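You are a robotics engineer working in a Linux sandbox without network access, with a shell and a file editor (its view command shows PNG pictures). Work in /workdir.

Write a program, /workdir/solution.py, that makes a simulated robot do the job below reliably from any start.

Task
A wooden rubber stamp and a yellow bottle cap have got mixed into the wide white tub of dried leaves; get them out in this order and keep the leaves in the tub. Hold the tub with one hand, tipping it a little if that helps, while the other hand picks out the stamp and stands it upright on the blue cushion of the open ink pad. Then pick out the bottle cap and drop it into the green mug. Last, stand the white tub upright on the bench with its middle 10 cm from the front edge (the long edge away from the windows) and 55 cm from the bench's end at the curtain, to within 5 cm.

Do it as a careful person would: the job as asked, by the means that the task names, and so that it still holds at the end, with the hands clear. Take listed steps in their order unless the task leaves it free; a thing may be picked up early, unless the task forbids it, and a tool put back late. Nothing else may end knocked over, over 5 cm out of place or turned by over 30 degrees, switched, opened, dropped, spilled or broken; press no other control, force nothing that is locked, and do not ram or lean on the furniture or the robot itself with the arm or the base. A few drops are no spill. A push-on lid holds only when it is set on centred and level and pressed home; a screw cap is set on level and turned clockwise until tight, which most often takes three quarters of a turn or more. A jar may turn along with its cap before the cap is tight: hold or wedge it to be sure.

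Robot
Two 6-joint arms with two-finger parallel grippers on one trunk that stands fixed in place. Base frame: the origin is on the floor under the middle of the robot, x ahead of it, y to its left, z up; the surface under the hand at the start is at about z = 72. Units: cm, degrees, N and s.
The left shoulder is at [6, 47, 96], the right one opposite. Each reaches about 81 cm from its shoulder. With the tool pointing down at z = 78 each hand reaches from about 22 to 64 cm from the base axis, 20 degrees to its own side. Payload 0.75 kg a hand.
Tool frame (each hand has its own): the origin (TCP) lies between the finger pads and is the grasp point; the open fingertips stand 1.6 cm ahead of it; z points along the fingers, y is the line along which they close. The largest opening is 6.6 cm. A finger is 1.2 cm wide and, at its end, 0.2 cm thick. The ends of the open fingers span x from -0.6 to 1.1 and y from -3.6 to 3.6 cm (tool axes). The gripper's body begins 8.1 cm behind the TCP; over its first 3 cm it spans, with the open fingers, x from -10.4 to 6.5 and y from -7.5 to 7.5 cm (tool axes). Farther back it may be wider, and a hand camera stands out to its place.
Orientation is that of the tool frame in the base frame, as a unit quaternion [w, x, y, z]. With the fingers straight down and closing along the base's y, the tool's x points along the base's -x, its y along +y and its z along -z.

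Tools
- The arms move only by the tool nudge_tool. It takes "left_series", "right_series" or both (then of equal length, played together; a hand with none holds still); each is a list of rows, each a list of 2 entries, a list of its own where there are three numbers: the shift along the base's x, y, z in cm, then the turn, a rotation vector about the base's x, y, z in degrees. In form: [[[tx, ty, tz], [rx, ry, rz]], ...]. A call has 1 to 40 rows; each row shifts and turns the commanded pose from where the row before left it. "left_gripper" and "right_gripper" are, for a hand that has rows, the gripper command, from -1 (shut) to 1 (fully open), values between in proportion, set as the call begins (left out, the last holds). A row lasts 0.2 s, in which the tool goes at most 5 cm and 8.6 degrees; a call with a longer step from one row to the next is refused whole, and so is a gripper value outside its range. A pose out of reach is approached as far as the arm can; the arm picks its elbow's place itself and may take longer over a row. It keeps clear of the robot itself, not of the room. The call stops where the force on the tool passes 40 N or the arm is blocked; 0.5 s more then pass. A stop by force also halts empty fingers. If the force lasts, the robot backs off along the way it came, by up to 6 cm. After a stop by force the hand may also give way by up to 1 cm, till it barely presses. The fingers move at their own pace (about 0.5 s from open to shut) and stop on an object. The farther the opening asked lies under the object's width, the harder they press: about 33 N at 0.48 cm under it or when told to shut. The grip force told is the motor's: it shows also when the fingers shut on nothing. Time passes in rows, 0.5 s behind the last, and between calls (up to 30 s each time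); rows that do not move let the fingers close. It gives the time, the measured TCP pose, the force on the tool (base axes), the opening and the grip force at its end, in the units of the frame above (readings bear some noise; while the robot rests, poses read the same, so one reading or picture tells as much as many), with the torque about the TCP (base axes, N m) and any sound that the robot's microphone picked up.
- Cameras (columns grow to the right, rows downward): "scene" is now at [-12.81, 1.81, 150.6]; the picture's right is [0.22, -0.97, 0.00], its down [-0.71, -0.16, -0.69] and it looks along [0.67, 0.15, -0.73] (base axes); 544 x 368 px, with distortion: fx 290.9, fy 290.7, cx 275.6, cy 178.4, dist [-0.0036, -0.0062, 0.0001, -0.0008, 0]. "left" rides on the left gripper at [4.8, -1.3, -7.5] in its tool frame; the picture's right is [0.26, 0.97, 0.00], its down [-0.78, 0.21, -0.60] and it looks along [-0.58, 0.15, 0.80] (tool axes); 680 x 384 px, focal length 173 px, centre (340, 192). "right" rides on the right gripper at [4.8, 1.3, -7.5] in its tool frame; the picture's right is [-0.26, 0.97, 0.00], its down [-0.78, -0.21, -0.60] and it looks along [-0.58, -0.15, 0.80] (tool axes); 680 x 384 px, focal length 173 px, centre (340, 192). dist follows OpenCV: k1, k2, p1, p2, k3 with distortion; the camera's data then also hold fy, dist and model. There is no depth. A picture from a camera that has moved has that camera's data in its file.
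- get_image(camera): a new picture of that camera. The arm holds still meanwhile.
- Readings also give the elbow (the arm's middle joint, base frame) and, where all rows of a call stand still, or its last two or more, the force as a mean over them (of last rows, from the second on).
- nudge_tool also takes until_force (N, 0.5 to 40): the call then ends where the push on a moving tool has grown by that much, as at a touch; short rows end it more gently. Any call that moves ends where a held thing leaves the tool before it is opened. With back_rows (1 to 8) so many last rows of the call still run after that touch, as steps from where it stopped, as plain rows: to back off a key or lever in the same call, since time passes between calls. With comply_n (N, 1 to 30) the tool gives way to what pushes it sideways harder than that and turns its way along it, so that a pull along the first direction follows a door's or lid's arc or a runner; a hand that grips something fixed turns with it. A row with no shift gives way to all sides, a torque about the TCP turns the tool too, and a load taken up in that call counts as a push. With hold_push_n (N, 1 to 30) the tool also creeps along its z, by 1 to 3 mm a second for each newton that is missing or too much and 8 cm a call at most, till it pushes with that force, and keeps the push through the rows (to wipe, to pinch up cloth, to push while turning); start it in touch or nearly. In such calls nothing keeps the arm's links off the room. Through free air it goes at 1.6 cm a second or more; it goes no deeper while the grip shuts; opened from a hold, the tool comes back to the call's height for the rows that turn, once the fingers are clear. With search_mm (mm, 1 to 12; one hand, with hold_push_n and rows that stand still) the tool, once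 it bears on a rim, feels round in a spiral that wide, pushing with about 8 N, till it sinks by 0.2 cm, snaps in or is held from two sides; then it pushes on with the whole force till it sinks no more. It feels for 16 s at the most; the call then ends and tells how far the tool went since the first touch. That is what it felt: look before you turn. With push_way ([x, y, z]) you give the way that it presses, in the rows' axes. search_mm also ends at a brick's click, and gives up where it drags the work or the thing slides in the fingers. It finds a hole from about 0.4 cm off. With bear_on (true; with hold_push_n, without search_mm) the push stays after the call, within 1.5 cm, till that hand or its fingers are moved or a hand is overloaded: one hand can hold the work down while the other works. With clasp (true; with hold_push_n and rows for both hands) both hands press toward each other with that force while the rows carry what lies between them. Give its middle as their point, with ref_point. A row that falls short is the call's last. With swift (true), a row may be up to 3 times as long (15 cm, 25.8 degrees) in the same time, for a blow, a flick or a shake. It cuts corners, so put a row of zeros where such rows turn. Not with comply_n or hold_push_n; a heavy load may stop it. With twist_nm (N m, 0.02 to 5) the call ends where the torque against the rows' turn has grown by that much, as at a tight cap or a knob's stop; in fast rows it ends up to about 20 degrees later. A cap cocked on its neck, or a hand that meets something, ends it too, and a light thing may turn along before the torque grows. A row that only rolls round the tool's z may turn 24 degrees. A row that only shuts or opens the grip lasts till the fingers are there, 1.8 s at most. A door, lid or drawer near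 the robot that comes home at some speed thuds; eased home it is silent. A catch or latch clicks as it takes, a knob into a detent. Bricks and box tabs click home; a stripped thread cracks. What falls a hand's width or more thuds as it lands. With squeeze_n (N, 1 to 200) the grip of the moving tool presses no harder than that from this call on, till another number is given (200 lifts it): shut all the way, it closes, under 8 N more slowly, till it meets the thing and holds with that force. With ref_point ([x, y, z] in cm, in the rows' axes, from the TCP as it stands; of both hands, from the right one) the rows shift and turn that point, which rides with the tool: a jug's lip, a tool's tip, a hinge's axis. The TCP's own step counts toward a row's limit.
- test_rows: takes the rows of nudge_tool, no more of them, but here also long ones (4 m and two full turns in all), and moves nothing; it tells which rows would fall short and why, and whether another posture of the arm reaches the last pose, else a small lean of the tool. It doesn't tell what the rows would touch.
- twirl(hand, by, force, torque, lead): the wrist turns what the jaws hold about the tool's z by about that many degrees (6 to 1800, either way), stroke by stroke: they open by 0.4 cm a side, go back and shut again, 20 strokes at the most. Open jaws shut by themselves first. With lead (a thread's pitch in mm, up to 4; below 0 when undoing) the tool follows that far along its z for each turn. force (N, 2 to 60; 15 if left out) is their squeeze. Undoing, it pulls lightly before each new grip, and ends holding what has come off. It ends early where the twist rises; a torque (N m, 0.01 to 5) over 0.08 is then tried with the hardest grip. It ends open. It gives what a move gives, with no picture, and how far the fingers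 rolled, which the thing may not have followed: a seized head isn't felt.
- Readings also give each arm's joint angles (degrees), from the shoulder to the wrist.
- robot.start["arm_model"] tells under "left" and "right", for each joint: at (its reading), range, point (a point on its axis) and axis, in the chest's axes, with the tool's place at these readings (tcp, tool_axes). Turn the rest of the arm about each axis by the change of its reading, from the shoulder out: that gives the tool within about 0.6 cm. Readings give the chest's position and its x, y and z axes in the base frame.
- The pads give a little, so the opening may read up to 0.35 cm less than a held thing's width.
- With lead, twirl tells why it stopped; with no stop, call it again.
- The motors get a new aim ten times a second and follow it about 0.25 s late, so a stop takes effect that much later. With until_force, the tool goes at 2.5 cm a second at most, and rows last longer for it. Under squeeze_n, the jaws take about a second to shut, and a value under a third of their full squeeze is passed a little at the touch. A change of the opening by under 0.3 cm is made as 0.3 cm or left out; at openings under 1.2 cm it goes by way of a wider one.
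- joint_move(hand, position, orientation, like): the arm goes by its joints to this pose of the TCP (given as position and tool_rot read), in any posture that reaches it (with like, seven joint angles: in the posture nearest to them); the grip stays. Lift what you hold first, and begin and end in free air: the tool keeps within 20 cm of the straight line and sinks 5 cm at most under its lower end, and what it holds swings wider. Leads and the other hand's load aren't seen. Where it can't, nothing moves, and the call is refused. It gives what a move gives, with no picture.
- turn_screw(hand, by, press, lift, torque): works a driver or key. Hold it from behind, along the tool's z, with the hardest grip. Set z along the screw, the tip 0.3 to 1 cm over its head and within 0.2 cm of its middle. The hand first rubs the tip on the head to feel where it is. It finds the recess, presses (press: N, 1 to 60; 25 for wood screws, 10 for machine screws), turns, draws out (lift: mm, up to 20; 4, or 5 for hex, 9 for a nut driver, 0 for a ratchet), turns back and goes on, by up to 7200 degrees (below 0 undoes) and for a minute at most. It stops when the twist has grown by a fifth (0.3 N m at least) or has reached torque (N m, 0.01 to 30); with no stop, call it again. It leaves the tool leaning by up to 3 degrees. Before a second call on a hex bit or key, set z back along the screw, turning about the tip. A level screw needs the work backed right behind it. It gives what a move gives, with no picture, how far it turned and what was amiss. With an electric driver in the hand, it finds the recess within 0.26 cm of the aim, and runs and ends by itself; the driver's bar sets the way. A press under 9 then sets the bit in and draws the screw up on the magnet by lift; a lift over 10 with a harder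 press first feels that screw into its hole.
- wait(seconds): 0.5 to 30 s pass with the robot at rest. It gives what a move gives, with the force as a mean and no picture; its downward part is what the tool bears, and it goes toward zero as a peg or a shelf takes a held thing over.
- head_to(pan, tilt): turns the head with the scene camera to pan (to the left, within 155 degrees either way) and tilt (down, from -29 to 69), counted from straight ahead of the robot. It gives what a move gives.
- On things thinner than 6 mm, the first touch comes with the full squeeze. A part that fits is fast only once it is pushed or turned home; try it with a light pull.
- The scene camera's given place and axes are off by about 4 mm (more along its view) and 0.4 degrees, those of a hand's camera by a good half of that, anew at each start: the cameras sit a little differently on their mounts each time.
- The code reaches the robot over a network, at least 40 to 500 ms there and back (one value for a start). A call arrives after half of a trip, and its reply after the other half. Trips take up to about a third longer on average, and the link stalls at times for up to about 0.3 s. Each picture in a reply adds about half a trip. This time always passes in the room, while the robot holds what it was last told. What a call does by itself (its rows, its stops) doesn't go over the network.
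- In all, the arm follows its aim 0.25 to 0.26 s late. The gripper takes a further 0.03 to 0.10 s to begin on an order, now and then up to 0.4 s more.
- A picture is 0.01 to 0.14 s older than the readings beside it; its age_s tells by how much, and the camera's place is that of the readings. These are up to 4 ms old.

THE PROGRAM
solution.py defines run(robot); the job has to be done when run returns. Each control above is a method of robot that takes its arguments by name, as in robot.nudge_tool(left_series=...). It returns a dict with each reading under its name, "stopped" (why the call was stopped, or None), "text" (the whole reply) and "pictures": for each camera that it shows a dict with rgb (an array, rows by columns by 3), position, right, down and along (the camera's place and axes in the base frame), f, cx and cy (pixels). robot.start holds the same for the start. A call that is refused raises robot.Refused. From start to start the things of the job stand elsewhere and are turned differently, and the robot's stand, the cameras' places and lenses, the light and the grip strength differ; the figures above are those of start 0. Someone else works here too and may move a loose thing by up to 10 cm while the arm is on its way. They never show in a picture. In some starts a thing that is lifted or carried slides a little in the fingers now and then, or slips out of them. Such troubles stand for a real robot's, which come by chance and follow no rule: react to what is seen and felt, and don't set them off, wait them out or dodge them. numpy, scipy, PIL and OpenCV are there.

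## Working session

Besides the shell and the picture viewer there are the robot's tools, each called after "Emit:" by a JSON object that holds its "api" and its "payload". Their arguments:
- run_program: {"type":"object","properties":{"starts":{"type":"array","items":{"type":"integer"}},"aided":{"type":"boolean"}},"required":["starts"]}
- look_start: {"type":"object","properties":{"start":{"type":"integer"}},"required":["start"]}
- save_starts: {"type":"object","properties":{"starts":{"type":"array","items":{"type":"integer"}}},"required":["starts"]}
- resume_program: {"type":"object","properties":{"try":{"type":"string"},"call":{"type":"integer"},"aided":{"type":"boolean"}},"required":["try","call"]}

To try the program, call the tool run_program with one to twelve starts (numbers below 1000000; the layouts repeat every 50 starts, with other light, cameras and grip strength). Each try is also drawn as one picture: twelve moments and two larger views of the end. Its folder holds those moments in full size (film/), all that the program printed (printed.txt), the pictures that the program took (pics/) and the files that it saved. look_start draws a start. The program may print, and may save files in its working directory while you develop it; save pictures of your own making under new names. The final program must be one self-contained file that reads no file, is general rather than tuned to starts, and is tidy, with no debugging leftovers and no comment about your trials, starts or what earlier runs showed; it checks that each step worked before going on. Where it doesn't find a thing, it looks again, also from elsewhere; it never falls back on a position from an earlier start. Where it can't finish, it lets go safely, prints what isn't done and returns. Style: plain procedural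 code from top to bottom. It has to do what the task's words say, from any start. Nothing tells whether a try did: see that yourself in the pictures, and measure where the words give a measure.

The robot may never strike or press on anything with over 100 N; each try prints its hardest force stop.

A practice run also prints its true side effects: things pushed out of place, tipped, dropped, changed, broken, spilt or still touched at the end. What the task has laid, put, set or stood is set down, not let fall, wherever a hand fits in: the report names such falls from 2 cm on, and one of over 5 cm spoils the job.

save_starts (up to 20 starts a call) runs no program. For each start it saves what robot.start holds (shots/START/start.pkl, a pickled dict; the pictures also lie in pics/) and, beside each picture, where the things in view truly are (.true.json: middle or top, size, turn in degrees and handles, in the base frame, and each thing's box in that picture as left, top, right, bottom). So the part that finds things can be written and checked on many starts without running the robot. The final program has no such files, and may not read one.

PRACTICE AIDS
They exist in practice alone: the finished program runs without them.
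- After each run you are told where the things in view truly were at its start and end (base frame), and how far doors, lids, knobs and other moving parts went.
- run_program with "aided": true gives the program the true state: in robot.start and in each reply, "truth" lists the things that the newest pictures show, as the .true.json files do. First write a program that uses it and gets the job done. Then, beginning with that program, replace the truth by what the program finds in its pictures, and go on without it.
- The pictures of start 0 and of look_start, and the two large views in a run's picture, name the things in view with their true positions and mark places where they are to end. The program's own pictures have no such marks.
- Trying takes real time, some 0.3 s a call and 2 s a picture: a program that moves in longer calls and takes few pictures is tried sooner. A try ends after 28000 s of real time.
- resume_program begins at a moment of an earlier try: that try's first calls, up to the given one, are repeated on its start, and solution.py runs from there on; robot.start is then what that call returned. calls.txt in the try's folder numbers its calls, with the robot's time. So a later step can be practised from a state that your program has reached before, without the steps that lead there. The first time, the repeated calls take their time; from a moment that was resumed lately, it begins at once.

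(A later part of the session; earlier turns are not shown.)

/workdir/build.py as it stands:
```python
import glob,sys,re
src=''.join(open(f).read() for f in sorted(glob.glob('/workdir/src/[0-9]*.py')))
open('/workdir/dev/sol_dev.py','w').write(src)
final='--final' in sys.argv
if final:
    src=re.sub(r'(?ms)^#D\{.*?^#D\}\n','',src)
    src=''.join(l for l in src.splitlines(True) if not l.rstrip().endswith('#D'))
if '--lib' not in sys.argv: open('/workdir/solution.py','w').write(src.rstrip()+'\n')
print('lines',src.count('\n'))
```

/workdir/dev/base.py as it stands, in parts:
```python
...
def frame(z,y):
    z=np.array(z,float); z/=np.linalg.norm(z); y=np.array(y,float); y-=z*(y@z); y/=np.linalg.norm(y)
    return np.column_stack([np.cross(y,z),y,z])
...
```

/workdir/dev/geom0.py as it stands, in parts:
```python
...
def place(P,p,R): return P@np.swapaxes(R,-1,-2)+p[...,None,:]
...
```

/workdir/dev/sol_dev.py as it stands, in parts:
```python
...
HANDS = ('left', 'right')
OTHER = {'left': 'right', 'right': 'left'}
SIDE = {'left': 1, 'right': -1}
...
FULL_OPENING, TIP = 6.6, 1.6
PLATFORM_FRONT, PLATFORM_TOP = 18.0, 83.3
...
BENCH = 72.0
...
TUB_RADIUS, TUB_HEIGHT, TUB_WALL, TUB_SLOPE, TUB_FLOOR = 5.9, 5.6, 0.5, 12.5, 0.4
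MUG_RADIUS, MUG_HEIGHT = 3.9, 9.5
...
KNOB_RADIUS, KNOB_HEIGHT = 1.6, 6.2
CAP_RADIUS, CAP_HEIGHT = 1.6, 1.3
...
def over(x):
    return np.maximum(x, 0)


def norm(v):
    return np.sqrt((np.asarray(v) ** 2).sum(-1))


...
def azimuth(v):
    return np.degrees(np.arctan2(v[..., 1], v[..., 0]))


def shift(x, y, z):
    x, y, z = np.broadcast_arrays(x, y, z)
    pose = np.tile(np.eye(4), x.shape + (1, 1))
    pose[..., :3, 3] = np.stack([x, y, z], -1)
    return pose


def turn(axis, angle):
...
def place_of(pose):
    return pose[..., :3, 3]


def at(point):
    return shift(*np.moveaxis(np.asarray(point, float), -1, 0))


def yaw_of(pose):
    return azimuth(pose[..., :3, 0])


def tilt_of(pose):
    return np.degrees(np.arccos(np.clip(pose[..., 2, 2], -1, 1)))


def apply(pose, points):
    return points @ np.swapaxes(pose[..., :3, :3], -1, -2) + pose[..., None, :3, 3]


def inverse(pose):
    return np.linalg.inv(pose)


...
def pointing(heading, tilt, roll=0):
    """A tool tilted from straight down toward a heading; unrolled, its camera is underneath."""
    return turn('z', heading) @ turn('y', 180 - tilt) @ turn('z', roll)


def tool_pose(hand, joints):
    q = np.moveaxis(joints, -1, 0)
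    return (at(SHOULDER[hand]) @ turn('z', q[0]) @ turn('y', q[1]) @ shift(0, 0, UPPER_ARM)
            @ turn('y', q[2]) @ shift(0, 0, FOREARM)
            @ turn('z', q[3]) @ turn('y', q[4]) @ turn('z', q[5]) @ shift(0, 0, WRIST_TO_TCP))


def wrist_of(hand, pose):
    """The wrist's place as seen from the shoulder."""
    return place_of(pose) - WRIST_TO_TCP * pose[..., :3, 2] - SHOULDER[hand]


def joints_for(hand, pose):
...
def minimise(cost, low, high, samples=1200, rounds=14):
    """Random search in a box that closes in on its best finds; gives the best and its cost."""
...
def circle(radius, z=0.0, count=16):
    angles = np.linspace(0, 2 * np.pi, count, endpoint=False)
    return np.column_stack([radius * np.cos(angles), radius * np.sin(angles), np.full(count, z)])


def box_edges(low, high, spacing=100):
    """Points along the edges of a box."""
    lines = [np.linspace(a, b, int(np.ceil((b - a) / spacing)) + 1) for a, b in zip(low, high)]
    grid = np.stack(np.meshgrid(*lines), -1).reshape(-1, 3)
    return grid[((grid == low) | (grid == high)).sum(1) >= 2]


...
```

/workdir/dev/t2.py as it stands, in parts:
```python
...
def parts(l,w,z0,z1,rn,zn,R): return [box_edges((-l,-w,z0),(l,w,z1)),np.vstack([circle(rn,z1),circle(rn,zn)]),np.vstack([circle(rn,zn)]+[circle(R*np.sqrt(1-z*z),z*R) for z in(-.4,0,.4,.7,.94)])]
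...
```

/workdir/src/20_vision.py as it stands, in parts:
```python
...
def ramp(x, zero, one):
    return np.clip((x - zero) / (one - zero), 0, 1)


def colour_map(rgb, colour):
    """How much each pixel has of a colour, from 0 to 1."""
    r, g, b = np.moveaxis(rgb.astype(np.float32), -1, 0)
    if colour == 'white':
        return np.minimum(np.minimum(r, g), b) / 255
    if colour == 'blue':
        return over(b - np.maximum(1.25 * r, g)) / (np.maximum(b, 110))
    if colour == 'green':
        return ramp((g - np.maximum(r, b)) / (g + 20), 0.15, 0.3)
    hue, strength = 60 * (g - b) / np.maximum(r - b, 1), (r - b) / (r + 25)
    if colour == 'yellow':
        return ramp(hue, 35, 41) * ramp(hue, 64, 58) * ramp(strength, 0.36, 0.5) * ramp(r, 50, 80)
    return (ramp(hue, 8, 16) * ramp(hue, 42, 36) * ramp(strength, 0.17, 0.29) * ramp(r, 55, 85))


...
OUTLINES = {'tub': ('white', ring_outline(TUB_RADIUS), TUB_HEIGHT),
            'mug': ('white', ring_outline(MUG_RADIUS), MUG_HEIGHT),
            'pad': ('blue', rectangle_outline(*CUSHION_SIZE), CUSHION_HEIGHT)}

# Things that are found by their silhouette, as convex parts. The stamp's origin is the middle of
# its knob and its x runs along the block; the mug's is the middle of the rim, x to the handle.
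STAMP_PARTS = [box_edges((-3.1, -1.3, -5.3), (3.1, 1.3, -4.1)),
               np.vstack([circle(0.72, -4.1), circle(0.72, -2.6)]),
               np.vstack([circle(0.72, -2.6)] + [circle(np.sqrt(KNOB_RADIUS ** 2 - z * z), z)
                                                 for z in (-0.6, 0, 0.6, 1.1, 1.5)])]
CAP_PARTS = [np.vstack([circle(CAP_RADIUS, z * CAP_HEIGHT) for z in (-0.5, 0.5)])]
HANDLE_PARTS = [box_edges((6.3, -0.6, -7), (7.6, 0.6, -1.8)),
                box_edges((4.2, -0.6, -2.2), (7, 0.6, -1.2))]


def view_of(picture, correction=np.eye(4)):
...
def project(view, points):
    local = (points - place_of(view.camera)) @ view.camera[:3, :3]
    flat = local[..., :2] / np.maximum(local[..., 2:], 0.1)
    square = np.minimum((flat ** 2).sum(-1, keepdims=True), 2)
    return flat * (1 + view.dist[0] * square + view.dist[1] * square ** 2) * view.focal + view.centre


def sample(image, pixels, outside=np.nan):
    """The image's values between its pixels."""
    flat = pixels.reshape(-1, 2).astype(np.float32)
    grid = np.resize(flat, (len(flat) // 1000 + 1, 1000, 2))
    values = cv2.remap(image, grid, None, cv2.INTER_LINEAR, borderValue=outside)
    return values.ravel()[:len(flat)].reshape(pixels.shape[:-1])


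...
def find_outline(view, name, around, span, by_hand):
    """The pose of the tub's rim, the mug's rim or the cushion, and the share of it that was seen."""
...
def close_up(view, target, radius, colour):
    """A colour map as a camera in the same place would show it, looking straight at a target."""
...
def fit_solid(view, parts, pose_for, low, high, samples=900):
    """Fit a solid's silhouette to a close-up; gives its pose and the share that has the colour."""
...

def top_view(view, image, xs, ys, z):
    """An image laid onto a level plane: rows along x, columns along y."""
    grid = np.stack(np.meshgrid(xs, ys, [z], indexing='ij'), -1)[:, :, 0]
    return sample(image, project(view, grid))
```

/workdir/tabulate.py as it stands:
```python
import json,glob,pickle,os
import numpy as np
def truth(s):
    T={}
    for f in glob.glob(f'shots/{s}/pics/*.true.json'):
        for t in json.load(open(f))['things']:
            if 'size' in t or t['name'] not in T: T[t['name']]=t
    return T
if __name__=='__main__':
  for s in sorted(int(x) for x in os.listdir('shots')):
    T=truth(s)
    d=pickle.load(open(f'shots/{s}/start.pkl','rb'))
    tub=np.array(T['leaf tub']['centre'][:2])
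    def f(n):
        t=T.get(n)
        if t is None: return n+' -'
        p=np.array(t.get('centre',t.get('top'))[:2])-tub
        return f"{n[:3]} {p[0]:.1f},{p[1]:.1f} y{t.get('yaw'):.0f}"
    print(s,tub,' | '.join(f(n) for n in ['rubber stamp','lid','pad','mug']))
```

View /tmp/m.png

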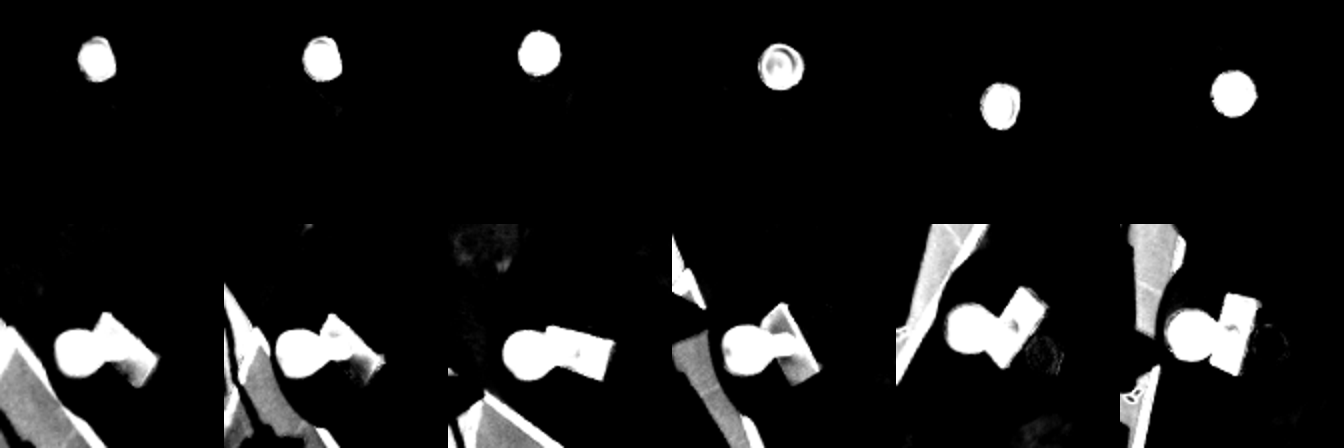

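```bash
cd /workdir && python - <<'E'
s=open('src/20_vision.py').read()
s=s.replace("return (ramp(hue, 8, 16) * ramp(hue, 42, 36) * ramp(strength, 0.17, 0.29) * ramp(r, 55, 85))","return ramp(hue, 8, 15) * ramp(hue, 42, 36) * ramp(strength, 0.14, 0.25) * ramp(r, 55, 85)")
s=s.replace("ramp(strength, 0.36, 0.5) * ramp(r, 50, 80)","ramp(strength, 0.32, 0.44) * ramp(r, 50, 80)")
s=s.replace("""# Things that are found by their silhouette, as convex parts. The stamp's origin is the middle of
# its knob and its x runs along the block; the mug's is the middle of the rim, x to the handle.
STAMP_PARTS = [box_edges((-3.1, -1.3, -5.3), (3.1, 1.3, -4.1)),
               np.vstack([circle(0.72, -4.1), circle(0.72, -2.6)]),
               np.vstack([circle(0.72, -2.6)] + [circle(np.sqrt(KNOB_RADIUS ** 2 - z * z), z)
                                                 for z in (-0.6, 0, 0.6, 1.1, 1.5)])]
CAP_PARTS = [np.vstack([circle(CAP_RADIUS, z * CAP_HEIGHT) for z in (-0.5, 0.5)])]
HANDLE_PARTS = [box_edges((6.3, -0.6, -7), (7.6, 0.6, -1.8)),
                box_edges((4.2, -0.6, -2.2), (7, 0.6, -1.2))]
""","""# Things that are found by their silhouette, as convex parts. The stamp's origin is the middle of
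# its knob, with x along the block; the cap's is the middle of its top; the mug's is the middle of
# its rim, with x toward the handle.
STAMP_PARTS = [box_edges((-3, -1.3, -5), (3, 1.3, -4.2)),
               np.vstack([circle(0.65, -4.2), circle(0.65, -2.6)]),
               np.vstack([circle(0.65, -2.6)] + [circle(np.sqrt(KNOB_RADIUS ** 2 - z * z), z)
                                                 for z in (-0.6, 0, 0.6, 1.1, 1.5)])]
CAP_PARTS = [np.vstack([circle(CAP_RADIUS - 0.05, z) for z in (-0.15, 0)])]
MUG_PARTS = [np.vstack([circle(MUG_RADIUS, z) for z in (-MUG_HEIGHT, 0)]),
             box_edges((3.9, -0.6, -6.8), (7.4, 0.6, -1.4))]
""")
s=s.replace('''def top_view(view, image, xs, ys, z):
    """An image laid onto a level plane: rows along x, columns along y."""
    grid = np.stack(np.meshgrid(xs, ys, [z], indexing='ij'), -1)[:, :, 0]
    return sample(image, project(view, grid))
''','''def top_view(view, image, xs, ys, z):
    """An image laid onto a level plane: rows along x, columns along y."""
    grid = np.stack(np.meshgrid(xs, ys, [z], indexing='ij'), -1)[:, :, 0]
    return sample(image, project(view, grid))


def densest(view, colour, around, span, size):
    """The spot on a level plane near a point that has the most of a colour, and how much."""
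    xs, ys = (c + np.arange(-s, s, 0.25) for c, s in zip(around, np.broadcast_to(span, 2)))
    image = np.nan_to_num(top_view(view, colour_map(view.rgb, colour), xs, ys, around[2]))
    image = cv2.GaussianBlur(image, (0, 0), size / 0.25, borderType=cv2.BORDER_CONSTANT)
    i, j = np.unravel_index(image.argmax(), image.shape)
    return np.array([xs[i], ys[j], around[2]]), image[i, j]


def find_thing(view, name, around, span, by_hand):
    """Like find_outline, but the pad and the mug are first narrowed down by their colour."""
    around = np.r_[around[:2], BENCH + OUTLINES[name][2]]
    if name == 'pad':
        around, span = densest(view, 'blue', around, span, 2.5)[0], 2.5
    if name == 'mug':
        spot, amount = densest(view, 'green', around - (0, 0, 6), np.add(span, 3), 2.5)
        if amount < 0.1:
            return at(around), 0
        around, span = spot + (0, 0, 6), 6
    return find_outline(view, name, around, span, by_hand)


def with_lid(view, pad):
    """The cushion's pose, turned so that the pad's open grey lid lies on its +y side."""
    lid = np.stack(np.meshgrid(np.linspace(-4, 4, 12), np.linspace(4.8, 9.6, 8), [-0.8]), -1)
    r, g, b = np.moveaxis(view.rgb.astype(np.float32), -1, 0)
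    grey = np.minimum(g, 120) - 3 * abs(r - g)
    poses = [pad, pad @ turn('z', 180)]
    return max(poses, key=lambda pose: np.median(np.nan_to_num(
        sample(grey, project(view, apply(pose, lid.reshape(-1, 3)))))))


def with_handle(view, mug):
    green = close_up(view, place_of(mug) - (0, 0, 4), 10, 'green')
    return fit_solid(green, MUG_PARTS, lambda yaw: mug @ turn('z', yaw), [-180], [180], 120)[0]


def first_step(profiles, places):
    """Where profiles that run from the dark bench outward turn bright, and how many agree on it."""
    inside = np.stack([profiles[:, k:k - 14] for k in range(6)]).max(0)
    outside = np.stack([profiles[:, k:k - 14] for k in range(8, 14)]).min(0)
    edges = (outside > 1.45 * inside + 15) & (outside > 90)
    found = places[7 + edges.argmax(1)][edges.any(1)]
    if not len(found):
        return None, 0
    agree = abs(found[:, None] - found) < 0.8
    group = agree[agree.sum(1).argmax()]
    return np.median(found[group]), group.sum()
''')
open('src/20_vision.py','w').write(s)
E
cat > src/30_planning.py <<'E'

# ---------------------------------------------------------------------------------- planning

def hand_boxes(hand):
    """The gripper's rail, its camera, the bracket opposite and the wrist, in the tool frame."""
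    camera = sorted((-0.4 * SIDE[hand], -2.6 * SIDE[hand]))
    return [((-3.2, -7.4, -11.2), (2.2, 7.4, -8)), ((2.2, camera[0], -9), (6.5, camera[1], -6.8)),
            ((-11.3, -2.3, -14), (-3.2, 2.3, -8.1)), ((-3.2, -3.2, -23), (3.2, 3.2, -11.2))]


BODY_POINTS = {hand: np.vstack([box_edges(*box, spacing=3.1) for box in hand_boxes(hand)])
               for hand in HANDS}
STAMP_POINTS = np.vstack([box_edges((-3.1, -1.3, -KNOB_HEIGHT), (3.1, 1.3, -4.2), 3.2),
                          circle(KNOB_RADIUS, count=6), [(0, 0, KNOB_RADIUS)]])
TUB_POINTS = np.vstack([circle(TUB_RADIUS, count=24), circle(4.7, -TUB_HEIGHT, count=24)])


def finger_points(opening):
    back = np.array([0, 1.2, 2.5, 3.8, 5.2, 6.7])
    half_width, thickness = 0.6 + 0.33 * back, 0.2 + 0.345 * back
    return np.vstack([np.column_stack([0.2 + a * half_width, b * (opening / 2 + c * thickness),
                                       TIP - back])
                      for a in (-1, 1) for b in (-1, 1) for c in (0, 1)])


def hand_points(hand, opening):
    return np.vstack([finger_points(opening), BODY_POINTS[hand]])


def outside(*excess):
    """The distance to a solid from the excesses over its bounds; below zero inside it."""
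    return np.sqrt(sum(over(e) ** 2 for e in excess)) + np.minimum(np.maximum.reduce(excess), 0)


def coordinates(points, frame=np.eye(4)):
    return np.ascontiguousarray(np.moveaxis(apply(inverse(frame), points), -1, 0), np.float32)


def to_box(xyz, low, high):
    return outside(*[np.maximum(a - c, c - b) for c, a, b in zip(xyz, low, high)])


def to_hand(points, hand, pose, opening):
    x, y, z = xyz = coordinates(points, pose)
    back, aside = TIP - z, abs(y) - opening / 2
    fingers = outside(0.95 * (abs(x - 0.2) - np.minimum(0.6 + 0.33 * back, 2.8)),
                      np.maximum(0.95 * (aside - np.minimum(0.2 + 0.345 * back, 2.7)), -aside),
                      np.maximum(-back, back - 9.7))
    return np.minimum.reduce([fingers] + [to_box(xyz, *box) for box in hand_boxes(hand)])


def to_tub_wall(points, tub):
    x, y, z = coordinates(points, tub)
    middle = TUB_RADIUS - TUB_WALL / 2 + np.tan(np.radians(TUB_SLOPE)) * np.minimum(z, 0)
    return outside(abs(np.hypot(x, y) - middle) - TUB_WALL / 2, z)


def to_things(job, points, skip=()):
    """The distance from each point to the surroundings and to the things that are not skipped."""
    x, _, z = coordinates(points)
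    gaps = [np.maximum(x - PLATFORM_FRONT, z - PLATFORM_TOP),
            np.maximum(job.front + 29 - x, z - BENCH - 3),   # the back of the bench is cluttered
            job.front + 41 - x,
            to_box(coordinates(points, job.pad), (-5.5, -3.6, -9), (5.5, 10.8, 0.2))]
    mug = coordinates(points, job.mug)
    gaps += [outside(np.hypot(mug[0], mug[1]) - MUG_RADIUS - 0.5, mug[2]),
             to_box(mug, (0, -1.5, -12), (8, 1.5, -1))]
    if 'bench' not in skip:
        gaps.append(z - BENCH)
    if 'tub' not in skip:
        gaps.append(to_tub_wall(points, job.tub))
    if 'stamp' not in skip and job.stamp is not None:
        stamp = coordinates(points, job.stamp)
        gaps += [to_box(stamp, (-3.1, -1.3, -KNOB_HEIGHT), (3.1, 1.3, -4.2)),
                 outside(np.hypot(stamp[0], stamp[1]) - KNOB_RADIUS, abs(stamp[2] + 2) - 3.6)]
    return np.minimum.reduce(gaps)


def room(job, hand, pose, opening, skip=()):
    """How much room a hand has beyond its margin, which grows from the fingertips backward."""
    points = hand_points(hand, opening)
    margin = np.minimum(0.2 + 0.16 * (TIP - points[:, 2]), 1.5)
    return (to_things(job, apply(pose, points), skip) - margin).min(-1)


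def between_hands(hand, pose, opening, other_pose, other_opening):
    other = OTHER[hand]
    ours = to_hand(apply(pose, hand_points(hand, opening)), other, other_pose, other_opening)
    theirs = to_hand(apply(other_pose, hand_points(other, other_opening)), hand, pose, opening)
    return np.minimum(ours.min(-1), theirs.min(-1))


def strain(hand, pose):
    """A cost for poses near the end of the arm's reach, a joint's stop or a straight wrist."""
    _, shoulder, elbow, forearm, pitch, roll = np.moveaxis(joints_for(hand, pose), -1, 0)
    return (over(norm(wrist_of(hand, pose)) - 55) ** 2 / 6 + over(shoulder - 60) ** 2 / 20
            + over(elbow - 145) ** 2 / 40 + over(30 - pitch) ** 2 / 60 + over(pitch - 108) ** 2 / 50
            + over(abs(forearm) - 120) ** 2 / 300 + over(abs(roll) - 150) ** 2 / 80)


def awkwardness(job, hand, pose, opening, skip=()):
    return strain(hand, pose) + 2 * over(-room(job, hand, pose, opening, skip)) ** 2


def crowding(job, hand, pose, opening):
    """A cost for coming near the other hand where that one is now."""
    other = OTHER[hand]
    gap = between_hands(hand, pose, opening, pose_now(job, other), opening_of(job, other))
    return over(2.5 - gap) ** 2


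def rim_grip(where, lean, flip, height=0.0):
    """The tool's pose, in the tub's frame, that pinches the wall at the azimuth `where`.

    The fingers lie flat on the wall and lean along it; the more they lean, the less deep they
    can go, since the wall is round. `height` lifts the tool along the wall.
    """
    depth, angle = np.interp(abs(lean), (25, 55), (2.0, 1.2)), np.radians(abs(lean))
    behind = depth / np.tan(np.radians(72) - angle)
    bulge = (behind + 1.2 * np.cos(angle)) ** 2 / (8 * TUB_RADIUS)
    return (turn('z', where) @ shift(TUB_RADIUS - TUB_WALL / 2 - bulge / 2, 0, 0) @ turn('y', TUB_SLOPE)
            @ shift(0, np.sign(lean) * np.minimum(abs(lean) / 15, 1) * behind / 2,
                    height - depth + 0.6 * np.sin(angle))
            @ turn('x', lean) @ turn('y', 180) @ turn('z', 90 + 180 * np.round(flip))
            @ shift(-0.2, 0, -TIP))


RIM_OPENING, CAP_OPENING, STAMP_LIFT = 2.8, 4.2, 6.6


def plan_view(job, hand, target, distance, steep=12):
    """A pose from which the hand's camera looks down at a point, ahead of the open fingers."""
    def pose_for(heading, tilt, roll):
        return at(target) @ pointing(heading, tilt, roll) @ shift(-2.5, 0, -distance)

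    def cost(*values):
        pose = pose_for(*values)
        line = apply(pose, np.array([[4.8, 0, -7.5]]))[:, 0] - target
        slant = np.degrees(np.arccos(line[:, 2] / norm(line)))
        turning = norm(joints_for(hand, pose) - joints_now(job, hand)) / 200
        return (awkwardness(job, hand, pose, FULL_OPENING) + crowding(job, hand, pose, FULL_OPENING)
                + (over(slant - steep) / 15) ** 2 + turning ** 2)

    return pose_for(*minimise(cost, (-180, 0, -180), (180, 45, 180), 600)[0])


def stamp_grasp(heading, tilt):
    """The tool's pose in the stamp's frame."""
    return pointing(heading, tilt) @ shift(-0.2, 0, 0.3)


def stamp_on_pad(job, half_turn, askew=0):
    return job.pad @ turn('z', 180 * np.round(half_turn) + askew) @ shift(0, 0, KNOB_HEIGHT)


def plan_stamp(job, with_hold):
    """Choose the left hand's grasp on the knob and, if asked for, the right hand's on the tub."""
    def cost(heading, tilt, half_turn, askew, where, lean, flip):
        grasp = stamp_grasp(heading, tilt)
        taken = job.stamp @ grasp
        lifted = shift(0, 0, STAMP_LIFT) @ taken
        placed = stamp_on_pad(job, half_turn, askew) @ grasp
        swing = norm(joints_for('left', lifted) - joints_for('left', placed)) / 250
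        total = (awkwardness(job, 'left', taken, FULL_OPENING, ['stamp']) + strain('left', lifted)
                 + strain('left', taken @ shift(0, 0, -6)) + strain('left', shift(0, 0, 4) @ placed)
                 + awkwardness(job, 'left', placed, FULL_OPENING, ['stamp'])
                 + swing ** 2 + (askew / 14) ** 2 + ((tilt - 30) / 40) ** 2)
        if with_hold:
            hold = job.tub @ rim_grip(where, lean, flip)
            total += awkwardness(job, 'right', hold, RIM_OPENING, ['tub']) + (lean / 80) ** 2
            total += strain('right', job.tub @ rim_grip(where, lean, flip, 7))
        else:
            hold = pose_now(job, 'right')
        raised = apply(shift(0, 0, STAMP_LIFT) @ job.stamp, STAMP_POINTS)
        gaps = [between_hands('left', pose, FULL_OPENING, hold, 1) for pose in (taken, lifted)]
        gaps.append(to_hand(raised, 'right', hold, 1).min(-1))
        return total + over(2.5 - np.minimum.reduce(np.broadcast_arrays(*gaps))) ** 2

    best, price = minimise(cost, (-180, 5, 0, -10, -290, -48, 0), (180, 55, 1, 10, -50, 48, 1),
                           2400 if with_hold else 600)
    return SimpleNamespace(grasp=stamp_grasp(*best[:2]), half_turn=best[2], askew=best[3],
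                           grip=best[4:], price=price)


def cap_grasp(heading, tilt, flip):
    """The tool's pose in the cap's frame, with the fingertips just above the cap's foot."""
    low = 0.25 + 0.6 * np.sin(np.radians(tilt)) - CAP_HEIGHT
    return shift(0, 0, low) @ pointing(heading, tilt, 180 * np.round(flip)) @ shift(-0.2, 0, -TIP)


def cap_cost(job, tub, taken, hold):
    """The cost of taking the cap out of the tub with the right hand while the left one holds."""
    fingers = to_tub_wall(apply(taken, finger_points(CAP_OPENING)), tub).min(-1)
    body = to_tub_wall(apply(taken, BODY_POINTS['right']), tub).min(-1)
    total = (awkwardness(job, 'right', taken, CAP_OPENING, ['tub'])
             + strain('right', taken @ shift(0, 0, -7))
             + 12 * over(0.5 - fingers) ** 2 + over(1.2 - body) ** 2)
    if hold is not None:
        total += awkwardness(job, 'left', hold, RIM_OPENING, ['tub'])
        total += 3 * over(1.1 - between_hands('right', taken, CAP_OPENING, hold, 0.9)) ** 2
    return total


def plan_cap(job, with_hold, may_move):
    """Choose both grasps for the cap and, if the tub may be moved, where it should stand."""
    cap = at(place_of(inverse(job.tub) @ job.cap))
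    side = azimuth(place_of(cap))

    def tub_for(x, y, yaw):
        return shift(x, y, 0) @ job.tub @ turn('z', yaw)

    def cost(heading, tilt, flip, where, lean, hold_flip, x, y, yaw):
        tub = tub_for(x, y, yaw)
        hold = tub @ rim_grip(side + where, lean, hold_flip) if with_hold else None
        total = cap_cost(job, tub, tub @ cap @ cap_grasp(side + heading, tilt, flip), hold)
        if may_move:
            spare = to_things(job, apply(tub, TUB_POINTS), ['tub', 'bench']).min(-1)
            early = over(8 - norm(place_of(tub)[:, :2] - job.goal))
            total += over(1.5 - spare) ** 2 + early ** 2 + (x * x + y * y) / 900 + (yaw / 200) ** 2
            total += over(job.front + 9 - place_of(tub)[:, 0]) ** 2
        return total

    free = np.array([16, 16, 150]) * may_move
    options = [minimise(cost, np.r_[-40, 12, 0, -45, lean - 10, 0, -free],
                        np.r_[40, 34, 1, 45, lean + 10, 1, free], 2400 if may_move else 900, 18)
               for lean in ((-48, 48) if with_hold else (0,))]
    best, price = min(options, key=lambda option: option[1])
    return SimpleNamespace(grasp=cap_grasp(yaw_of(job.tub) + side + best[0], *best[1:3]),
                           grip=(side + best[3], *best[4:6]), tub=tub_for(*best[6:]), price=price,
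                           best=best,  #D
                           yaw=best[8])


def tub_path(start, end, yaw, bow, shares):
    """The tub's poses on a way that may bow to one side; one row of poses for each share."""
    line = end - place_of(start)[:2]
    aside = line[..., ::-1] * (-1, 1) / (norm(line)[..., None] + 1e-6) * np.asarray(bow)[..., None]
    steps = [line * s + aside * np.sin(np.pi * s) for s in shares]
    return np.array([shift(step[..., 0], step[..., 1], 0) @ start @ turn('z', yaw * s)
                     for step, s in zip(steps, shares)])


def plan_carry(job, hand, end, yaw):
    """Choose a grip and a way to take the tub to a spot, turned by `yaw` unless that is None."""
    def cost(where, lean, flip, x, y, turned, bow):
        tubs = tub_path(job.tub, end + np.column_stack([x, y]), turned, bow, np.linspace(0, 1, 5))
        holds = tubs @ rim_grip(where, lean, flip)
        spare = to_things(job, apply(tubs[1:], TUB_POINTS), ['tub', 'bench']).min(-1)
        total = (awkwardness(job, hand, holds, RIM_OPENING, ['tub']).max(0)
                 + strain(hand, tubs[[0, -1]] @ rim_grip(where, lean, flip, 6)).sum(0)
                 + 2 * over(1.2 - spare.min(0)) ** 2 + (x * x + y * y) / 3 + (bow / 15) ** 2
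                 + (lean / 70) ** 2)
        rolls = abs(np.diff(joints_for(hand, holds), axis=0)).max((0, 2))
        return total + over(rolls - 50) / 10 + (turned / 200 if yaw is None else (turned - yaw) / 12) ** 2

    best, price = minimise(cost, (-180, -42, 0, -3, -3, -150, -9), (180, 42, 1, 3, 3, 150, 9), 1200, 18)
    return SimpleNamespace(hand=hand, grip=best[:3], end=end + best[3:5], yaw=best[5], bow=best[6],
                           price=price)

E
cat > src/40_motion.py <<'E'

# ------------------------------------------------------------------------------------ motion

def read_pose(job, hand):
    w, x, y, z = job.state[hand + '_tool_rot']
    pose = at(job.state[hand + '_position'])
    pose[:3, :3] = Rotation.from_quat([x, y, z, w]).as_matrix()
    return pose


def joints_now(job, hand):
    """The joint angles, corrected by what the hand's camera has told about them."""
    return joints_for(hand, read_pose(job, hand)) + job.offset[hand]


def pose_now(job, hand):
    return tool_pose(hand, joints_now(job, hand))


def opening_of(job, hand):
    return job.state[hand + '_width']

E
python build.py --lib && cat > dev/fake.py <<'E'
import sys,pickle,time; sys.path.insert(0,'/workdir/dev'); sys.path.insert(0,'/workdir')
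from sol_dev import *
from tabulate import truth
np.set_printoptions(precision=1,suppress=True,linewidth=170)
def setpose(job,h,P):
    q=Rotation.from_matrix(P[:3,:3]).as_quat()
    job.state[h+'_position']=place_of(P); job.state[h+'_tool_rot']=[q[3],*q[:3]]; job.state[h+'_width']=6.6
def fake(s):
    T=truth(s); job=SimpleNamespace(state={},offset={h:np.zeros(6) for h in HANDS})
    for h in HANDS: setpose(job,h,shift(33,40*SIDE[h],100)@pointing(0,0))
    c=T['leaf tub']['centre']; job.tub=shift(c[0],c[1],77.6); job.stamp=job.tub@shift(1,.2,1)@turn('z',-89); job.cap=job.tub@shift(-2.3,-.1,-3.9)
    job.pad=at(T['pad']['top'])@turn('z',T['pad']['yaw'])
    assert apply(inverse(job.pad),np.array([T['ink pad']['centre']]))[0,1]>0
    m=T['mug']; job.mug=shift(*m['centre'][:2],81.5)@turn('z',m['yaw'])
    b=T['packing bench']['top']; job.front=b[0]-35; job.goal=np.array([job.front+10,b[1]+10])
    return job
E
cat > dev/t3.py <<'E'
from fake import *
for s in range(int(sys.argv[1]),int(sys.argv[2])):
    job=fake(s); t=time.time()
    a=plan_stamp(job,True); t1=time.time()
    G=job.stamp@a.grasp
    job.stamp=stamp_on_pad(job,a.half_turn)
    b=plan_cap(job,True,True); t2=time.time()
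    c=min([plan_carry(job,h,place_of(b.tub)[:2],b.yaw) for h in HANDS],key=lambda p:p.price); t3=time.time()
    job.tub=b.tub
    d=min([plan_carry(job,h,job.goal,None) for h in HANDS],key=lambda p:p.price)
    print(s,'A %.1f'%a.price,'az %.0f t%.0f'%(azimuth(G[:3,2]),180-tilt_of(G)),np.round(a.grip),'| B %.1f'%b.price,np.round(b.best),'| C %.1f'%c.price,c.hand[0],np.round(c.grip),'| D %.1f'%d.price,d.hand[0],np.round(d.grip),'t %.0f %.0f %.0f'%(t1-t,t2-t1,t3-t2),flush=True)
E
export OMP_NUM_THREADS=1 OPENBLAS_NUM_THREADS=1; (python dev/t3.py 0 10 > /tmp/a.txt 2>&1 &) ; python dev/t3.py 10 20 > /tmp/b.txt 2>&1; sleep 3; cat /tmp/a.txt /tmp/b.txt
```

```text
lines 682
0 A 5.9 az -76 t44 [-149.  -29.    1.] | B 1.3 [  10.   23.    1.   -5.  -48.    0.  -11.  -10. -102.] | C 0.3 r [-165.  -24.    0.] | D 0.0 r [-45.  -0.   0.] t 1 1 1
1 A 2.9 az -79 t43 [-128.  -37.    0.] | B 1.0 [  9.  23.   1.  -7. -51.   0.  -3.  -2. -97.] | C 0.0 r [-90.   0.   0.] | D 0.0 r [20.  0.  1.] t 1 1 1
2 A 3.7 az -62 t31 [-115.  -38.    1.] | B 0.9 [ 10.  23.   1.  -8. -54.   0.  -3.  -0. -77.] | C 0.0 r [-59.   0.   1.] | D 0.0 r [32. -0.  1.] t 1 1 1
3 A 2.2 az -78 t31 [-129.  -40.    1.] | B 0.9 [ 10.  23.   1.  -7. -53.   0.  -4.  -5. -76.] | C 0.0 l [-179.    1.    1.] | D 0.0 r [-21.  -0.   1.] t 1 1 1
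4 A 0.9 az -108 t39 [-150.  -42.    0.] | B 1.0 [  9.  23.   1.  -8. -54.   0.  -3.  -3. -90.] | C 0.0 r [-94.  -0.   0.] | D 0.0 r [16.  0.  1.] t 1 1 1
5 A 0.9 az -110 t35 [-153.  -48.    0.] | B 1.8 [ -0.  34.   1.  15.  40.   1.  -5.   3. -92.] | C 0.0 l [141.  -0.   0.] | D 0.0 r [4. 0. 1.] t 1 1 1
6 A 12.9 az -69 t49 [-135.  -20.    1.] | B 1.8 [  -0.   34.    1.    8.  -38.    0.   -3.   -1. -105.] | C 0.5 r [-69.  14.   1.] | D 0.0 r [-27.   0.   0.] t 1 1 1
7 A 2.9 az -88 t38 [-141.  -37.    1.] | B 1.0 [  9.  23.   1.  -8. -53.   0.  -5.  -7. -90.] | C 0.0 r [-117.   -1.    0.] | D 0.0 r [27.  0.  1.] t 1 1 1
8 A 2.2 az -93 t38 [-153.  -38.    0.] | B 1.2 [ 10.  23.   1.  -5. -48.   0. -11. -10. -93.] | C 0.0 r [-143.   -2.    0.] | D 0.0 r [ 4. -0.  1.] t 1 1 1
9 A 4.1 az -81 t48 [-152.  -43.    0.] | B 1.3 [ -0.  34.   1.   1. -44.   0.  -4.   2. -95.] | C 0.0 r [-90.  -1.   0.] | D 0.0 l [-170.   -0.    0.] t 1 1 1
10 A 5.0 az -60 t30 [-120.  -45.    0.] | B 0.9 [  9.  23.   1.  -8. -54.   0.  -3.  -1. -80.] | C 0.0 r [-79.   0.   1.] | D 0.0 r [16. -0.  1.] t 1 1 1
11 A 0.5 az -123 t33 [-162.  -41.    1.] | B 1.1 [ 10.  23.   1.  -6. -51.   0.  -7.  -9. -88.] | C 0.0 l [150.  -1.   0.] | D 0.0 r [-6.  0.  1.] t 1 1 1
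12 A 1.8 az -93 t39 [-147.  -38.    0.] | B 1.2 [ 10.  23.   1.  -3. -46.   0.  -9. -10. -93.] | C 0.0 r [-125.    2.    0.] | D 0.0 r [36.  0.  1.] t 1 1 1
13 A 0.5 az -123 t33 [-162.  -42.    1.] | B 1.0 [ 10.  23.   1.  -7. -53.   0.  -6.  -8. -75.] | C 0.0 l [179.  -0.   1.] | D 0.0 r [8. 0. 1.] t 1 1 1
14 A 1.0 az -100 t34 [-146.  -39.    1.] | B 1.0 [ 10.  23.   1.  -8. -55.   0.  -1. -11. -84.] | C 0.0 l [-169.    1.    1.] | D 0.0 r [27.  0.  1.] t 1 1 1
15 A 6.7 az -91 t47 [-172.  -43.    0.] | B 3.2 [ -0.  34.   0. -23. -51.   1. -12. -10. -81.] | C 0.0 l [-180.    2.    1.] | D 0.0 r [-55.   0.   1.] t 1 1 1
16 A 7.7 az -77 t47 [-137.  -16.    1.] | B 1.4 [  0.  34.   1.   1. -42.   0. -11.   6. -86.] | C 0.0 r [-57.  11.   1.] | D 0.0 r [17. -0.  1.] t 1 1 1
17 A 1.4 az -91 t40 [-138.  -39.    0.] | B 0.9 [ 10.  23.   1.  -8. -55.   0.  -2.  -0. -82.] | C 0.0 r [-68.  -0.   1.] | D 0.0 r [ 5. -0.  1.] t 1 1 1
18 A 0.6 az -123 t36 [-161.  -47.    0.] | B 1.5 [   8.   23.    1.   -8.  -52.    1.   -4.   -5. -150.] | C 0.7 l [-132.    8.    1.] | D 0.0 l [-141.    0.    0.] t 1 1 1
19 A 4.3 az -73 t38 [-126.  -39.    0.] | B 1.0 [ 10.  23.   1.  -8. -53.   0.  -3.  -2. -96.] | C 0.0 r [-59.  10.   1.] | D 0.0 r [-57.  -0.   1.] t 1 1 1
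```

```bash
cd /workdir && cat > dev/t4.py <<'E'
from fake import *
import sol_dev
m0=sol_dev.minimise
sol_dev.minimise=lambda c,l,h,samples=1200,rounds=14: m0(c,l,h,samples*3,rounds+4)
for s in map(int,sys.argv[1:]):
    job=fake(s); t=time.time()
    a=plan_stamp(job,True)
    G=job.stamp@a.grasp; Lf=shift(0,0,STAMP_LIFT)@G; P=stamp_on_pad(job,a.half_turn,a.askew)@a.grasp; H=job.tub@rim_grip(*a.grip)
    print(s,'price %.1f'%a.price,place_of(job.tub),'az %.0f t%.0f'%(azimuth(G[:3,2]),180-tilt_of(G)),np.round(a.grip),'gap %.1f %.1f'%(between_hands('left',G,6.6,H,1),between_hands('left',Lf,6.6,H,1)),'t %.1f'%(time.time()-t))
    for n,h,p in (('take','left',G),('lift','left',Lf),('place','left',P),('hold','right',H)):
        print('     ',n,np.round(joints_for(h,p)),'D %.1f strain %.1f room %.1f'%(norm(wrist_of(h,p)),strain(h,p),room(job,h,p,3,['tub','stamp'])))
E
OMP_NUM_THREADS=1 python dev/t4.py 0 2 6 10 15 16
```

```text
0 price 5.6 [49.6  1.1 77.6] az -77 t42 [-86.  48.   0.] gap 0.8 0.6 t 2.9
      take [-38.  65.  57. -49.  33.  74.] D 53.3 strain 1.1 room 3.5
      lift [-38.  58.  57. -42.  39.  66.] D 53.4 strain 0.0 room 8.2
      place [-21.  60.  63. -27.  89. 145.] D 51.6 strain 0.0 room 4.0
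      hold [ 53.  61.  72. -81.  28. -57.] D 49.0 strain 0.1 room 0.7
2 price 3.6 [39.6 -3.9 77.6] az -64 t31 [-117.  -39.    1.] gap 1.1 1.2 t 2.7
      take [-54.  59.  63. -12.  27.  19.] D 51.5 strain 0.1 room 4.1
      lift [-54.  52.  62.  -9.  35.  16.] D 51.9 strain 0.0 room 8.1
      place [ -61.   27.  126.   71.   28. -123.] D 27.6 strain 0.1 room -0.2
      hold [36. 60. 67. 43. 69. 36.] D 50.4 strain 0.0 room -0.2
6 price 12.8 [49.6 -3.9 77.6] az -69 t49 [-138.  -24.    1.] gap 0.7 0.7 t 2.6
      take [-43.  68.  53. -57.  23.  72.] D 54.2 strain 4.3 room 3.9
      lift [-43.  61.  54. -45.  27.  60.] D 54.1 strain 0.2 room 8.3
      place [ -40.   41.  111.  131.   26. -152.] D 34.4 strain 0.8 room 4.1
      hold [36. 61. 61. 33. 53. 62.] D 52.1 strain 0.0 room 3.1
10 price 4.4 [39.6 -3.9 77.6] az -60 t30 [-114.  -38.    1.] gap 0.9 1.0 t 2.8
      take [-55.  59.  63.  -5.  28.   9.] D 51.7 strain 0.1 room 4.1
      lift [-55.  53.  62.  -4.  36.   8.] D 52.1 strain 0.0 room 8.1
      place [-56.  50.  78. -16.  78. 155.] D 46.9 strain 0.3 room 2.4
      hold [36. 61. 65. 41. 70. 36.] D 51.0 strain 0.1 room -0.1
15 price 6.7 [49.6  6.1 77.6] az -90 t48 [-173.  -44.    0.] gap 0.8 1.1 t 2.9
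      take [-30.  64.  62. -63.  46. 103.] D 52.0 strain 0.8 room 3.0
      lift [-30.  57.  62. -58.  50.  95.] D 51.9 strain 0.0 room 8.3
      place [  -4.   38.  117. -117.   32.  150.] D 31.8 strain 0.0 room 4.1
      hold [ 47.  67.  56.  56.  32. -98.] D 53.5 strain 2.2 room 2.4
16 price 7.5 [44.6 -3.9 77.6] az -76 t45 [-137.  -17.    1.] gap 0.7 0.7 t 2.8
      take [-46.  63.  61. -58.  25.  78.] D 52.1 strain 1.0 room 3.4
      lift [-46.  56.  62. -47.  29.  65.] D 52.1 strain 0.0 room 8.2
      place [ -50.   36.  120.  123.   28. -151.] D 30.4 strain 0.1 room 4.0
      hold [42. 53. 75. 25. 42. 70.] D 48.0 strain 0.0 room -0.3
```

```bash
cd /workdir && python - <<'E'
s=open('src/30_planning.py').read()
a=s.index('def stamp_grasp'); b=s.index('def cap_grasp')
s=s[:a]+'''def stamp_grasp(heading, tilt, roll):
    """The tool's pose in the stamp's frame."""
    return pointing(heading, tilt, roll) @ shift(-0.2, 0, 0.3)


def stamp_on_pad(job, half_turn, askew=0):
    return job.pad @ turn('z', 180 * np.round(half_turn) + askew) @ shift(0, 0, KNOB_HEIGHT)


def station_cost(job, tub):
    """The cost of standing the tub somewhere for a while: clear of things and not yet at its goal."""
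    spare = to_things(job, apply(tub, TUB_POINTS), ['tub', 'bench', 'stamp']).min(-1)
    spot = place_of(tub)[:, :2]
    return (over(1.5 - spare) ** 2 + over(8 - norm(spot - job.goal)) ** 2
            + over(job.front + 9 - spot[:, 0]) ** 2 + (norm(spot - place_of(job.tub)[:2]) / 30) ** 2)


def plan_stamp(job, with_hold, may_move):
    """Choose the left hand's grasp on the knob, the right hand's on the tub and the tub's place."""
    def cost(heading, tilt, roll, half_turn, askew, where, lean, flip, x, y):
        grasp, moved = stamp_grasp(heading, tilt, roll), shift(x, y, 0)
        taken = moved @ job.stamp @ grasp
        lifted = shift(0, 0, STAMP_LIFT) @ taken
        placed = stamp_on_pad(job, half_turn, askew) @ grasp
        swing = norm(joints_for('left', lifted) - joints_for('left', placed)) / 250
        wall = to_tub_wall(apply(job.stamp @ grasp, hand_points('left', FULL_OPENING)), job.tub)
        total = (awkwardness(job, 'left', taken, FULL_OPENING, ['stamp', 'tub'])
                 + awkwardness(job, 'left', placed, FULL_OPENING, ['stamp'])
                 + strain('left', taken @ shift(0, 0, -6)) + strain('left', shift(0, 0, 4) @ placed)
                 + 2 * over(0.9 - wall.min(-1)) ** 2
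                 + swing ** 2 + (askew / 14) ** 2 + ((tilt - 30) / 40) ** 2 + (roll / 50) ** 2)
        hold = pose_now(job, 'right')
        if with_hold:
            hold = moved @ job.tub @ rim_grip(where, lean, flip)
            total += awkwardness(job, 'right', hold, RIM_OPENING, ['tub', 'stamp']) + (lean / 80) ** 2
            total += strain('right', moved @ job.tub @ rim_grip(where, lean, flip, 7))
        if may_move:
            total += station_cost(job, moved @ job.tub)
        stamps = [apply(shift(x, y, z) @ job.stamp, STAMP_POINTS) for z in (0, STAMP_LIFT)]
        gaps = [between_hands('left', pose, FULL_OPENING, hold, 1) for pose in (taken, lifted)]
        gaps += [to_hand(points, 'right', hold, 1).min(-1) + 0.5 for points in stamps]
        return total + over(2.2 - np.minimum.reduce(gaps)) ** 2

    free = 12 * may_move
    best, price = minimise(cost, (-180, 5, -40, 0, -10, -290, -54, 0, -free, -free),
                           (180, 62, 40, 1, 10, -50, 54, 1, free, free), 7000 if with_hold else 1500, 18)
    return SimpleNamespace(grasp=stamp_grasp(*best[:3]), half_turn=best[3], askew=best[4],
                           best=best,  #D
                           grip=best[5:8], tub=shift(*best[8:], 0) @ job.tub, price=price)


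'''+s[b:]
a=s.index("        if may_move:\n            spare = to_things(job, apply(tub, TUB_POINTS), ['tub', 'bench'])"); b=s.index("    free = np.array([16, 16, 150])")
s=s[:a]+"        return total + station_cost(job, tub) + (yaw / 200) ** 2 if may_move else total\n\n"+s[b:]
s=s.replace("2400 if may_move else 900, 18)","5000 if may_move else 1500, 18)")
s=s.replace('''def station_cost(job, tub):
    """The cost of standing the tub somewhere for a while: clear of things and not yet at its goal."""
    spare = to_things(job, apply(tub, TUB_POINTS), ['tub', 'bench', 'stamp']).min(-1)''','''def tub_room(job, tub):
    """How far the tub would be from other things; the stamp counts only once it is out."""
    skip = ['tub', 'bench'] + ['stamp'] * in_tub(job, job.stamp)
    return to_things(job, apply(tub, TUB_POINTS), skip).min(-1)


def in_tub(job, thing):
    return bool(thing is not None and norm((place_of(thing) - place_of(job.tub))[:2]) < TUB_RADIUS + 0.5)


def station_cost(job, tub):
    """The cost of standing the tub somewhere for a while: clear of things and not yet at its goal."""
    spare = tub_room(job, tub)''')
s=s.replace("spare = to_things(job, apply(tubs[1:], TUB_POINTS), ['tub', 'bench']).min(-1)","spare = tub_room(job, tubs[1:])")
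open('src/30_planning.py','w').write(s)
E
python build.py --lib; cat > dev/t4.py <<'E'
from fake import *
for s in map(int,sys.argv[1:]):
  for mv in (False,True):
    job=fake(s); t=time.time()
    a=plan_stamp(job,True,mv)
    job.stamp=a.tub@inverse(job.tub)@job.stamp; job.tub=a.tub
    G=job.stamp@a.grasp; Lf=shift(0,0,STAMP_LIFT)@G; P=stamp_on_pad(job,a.half_turn,a.askew)@a.grasp; H=job.tub@rim_grip(*a.grip)
    print(s,mv,'price %.1f'%a.price,place_of(job.tub)[:2],'az %.0f t%.0f r%.0f'%(azimuth(G[:3,2]),180-tilt_of(G),a.best[2]),np.round(a.grip),'gap %.1f %.1f'%(between_hands('left',G,6.6,H,1),between_hands('left',Lf,6.6,H,1)),'strain',np.array([strain(h,p) for h,p in (('left',G),('left',P),('right',H))]),'t %.1f'%(time.time()-t))
E
export OMP_NUM_THREADS=1; python dev/t4.py 0 2 6 10 21 > /tmp/a.txt & python dev/t4.py 15 16 23 31 9; wait; cat /tmp/a.txt
```

```text
lines 700
15 False price 4.9 [49.6  6.1] az -92 t42 r19 [-76.  37.   0.] gap 1.4 1.4 strain [0.7 0.  2.3] t 2.7
15 True price 1.2 [37.6 11.7] az -121 t39 r3 [-163.  -37.    1.] gap 2.1 2.1 strain [0.  0.  0.5] t 2.7
16 False price 6.1 [44.6 -3.9] az -26 t49 r15 [-96. -13.   1.] gap 0.2 0.2 strain [1.  0.  0.3] t 2.6
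16 True price 0.8 [35.3  1.8] az -125 t39 r1 [-163.  -46.    1.] gap 2.1 2.1 strain [0. 0. 0.] t 2.7
23 False price 6.5 [49.6 -3.9] az -71 t44 r22 [-144.  -34.    1.] gap 1.3 1.3 strain [4.4 0.  0.1] t 2.8
23 True price 0.8 [38.3  3.6] az -122 t34 r-0 [-161.  -41.    1.] gap 2.1 2.1 strain [0. 0. 0.] t 3.0
31 False price 6.9 [49.6 -3.9] az -68 t42 r26 [-131.  -22.    1.] gap 1.2 1.2 strain [4.4 0.  0.2] t 2.4
31 True price 1.0 [37.6  5.3] az -136 t27 r2 [-94.  40.   0.] gap 1.7 2.2 strain [0. 0. 0.] t 2.5
9 False price 3.4 [44.6 -3.9] az -78 t42 r17 [-150.  -35.    0.] gap 1.2 1.2 strain [0.9 0.  0. ] t 2.7
9 True price 1.0 [37.9  1.7] az -113 t31 r-8 [-146.  -47.    1.] gap 2.1 2.1 strain [0. 0. 0.] t 2.7
0 False price 4.2 [49.6  1.1] az -75 t41 r23 [-153.  -30.    1.] gap 1.1 1.1 strain [0.8 0.  0.6] t 2.8
0 True price 1.6 [41.8  6.2] az -107 t32 r-7 [-153.  -40.    1.] gap 1.6 2.0 strain [0.  0.  0.1] t 2.9
2 False price 2.6 [39.6 -3.9] az -83 t37 r37 [-156.  -49.    1.] gap 2.1 2.1 strain [0. 0. 0.] t 2.7
2 True price 1.0 [37.7  6.4] az -131 t38 r2 [-167.  -51.    1.] gap 2.3 2.0 strain [0. 0. 0.] t 2.9
6 False price 9.2 [49.6 -3.9] az -54 t38 r25 [-133.  -25.    1.] gap 0.7 0.7 strain [4.  0.3 0.4] t 2.8
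6 True price 0.7 [39.7  4.1] az -118 t35 r4 [-161.  -39.    1.] gap 2.1 2.1 strain [0. 0. 0.] t 3.0
10 False price 2.3 [39.6 -3.9] az -81 t35 r34 [-151.  -51.    1.] gap 2.0 2.0 strain [0. 0. 0.] t 2.4
10 True price 1.1 [34.6  3.1] az -137 t28 r-8 [-166.  -51.    1.] gap 2.1 2.1 strain [0. 0. 0.] t 2.6
21 False price 4.8 [49.6  6.1] az -87 t33 r27 [-81.  48.   0.] gap 1.5 1.5 strain [0.4 0.  2.2] t 2.6
21 True price 1.3 [37.6 11.8] az -122 t34 r3 [-162.  -39.    1.] gap 2.1 2.0 strain [0.  0.  0.5] t 2.7
```

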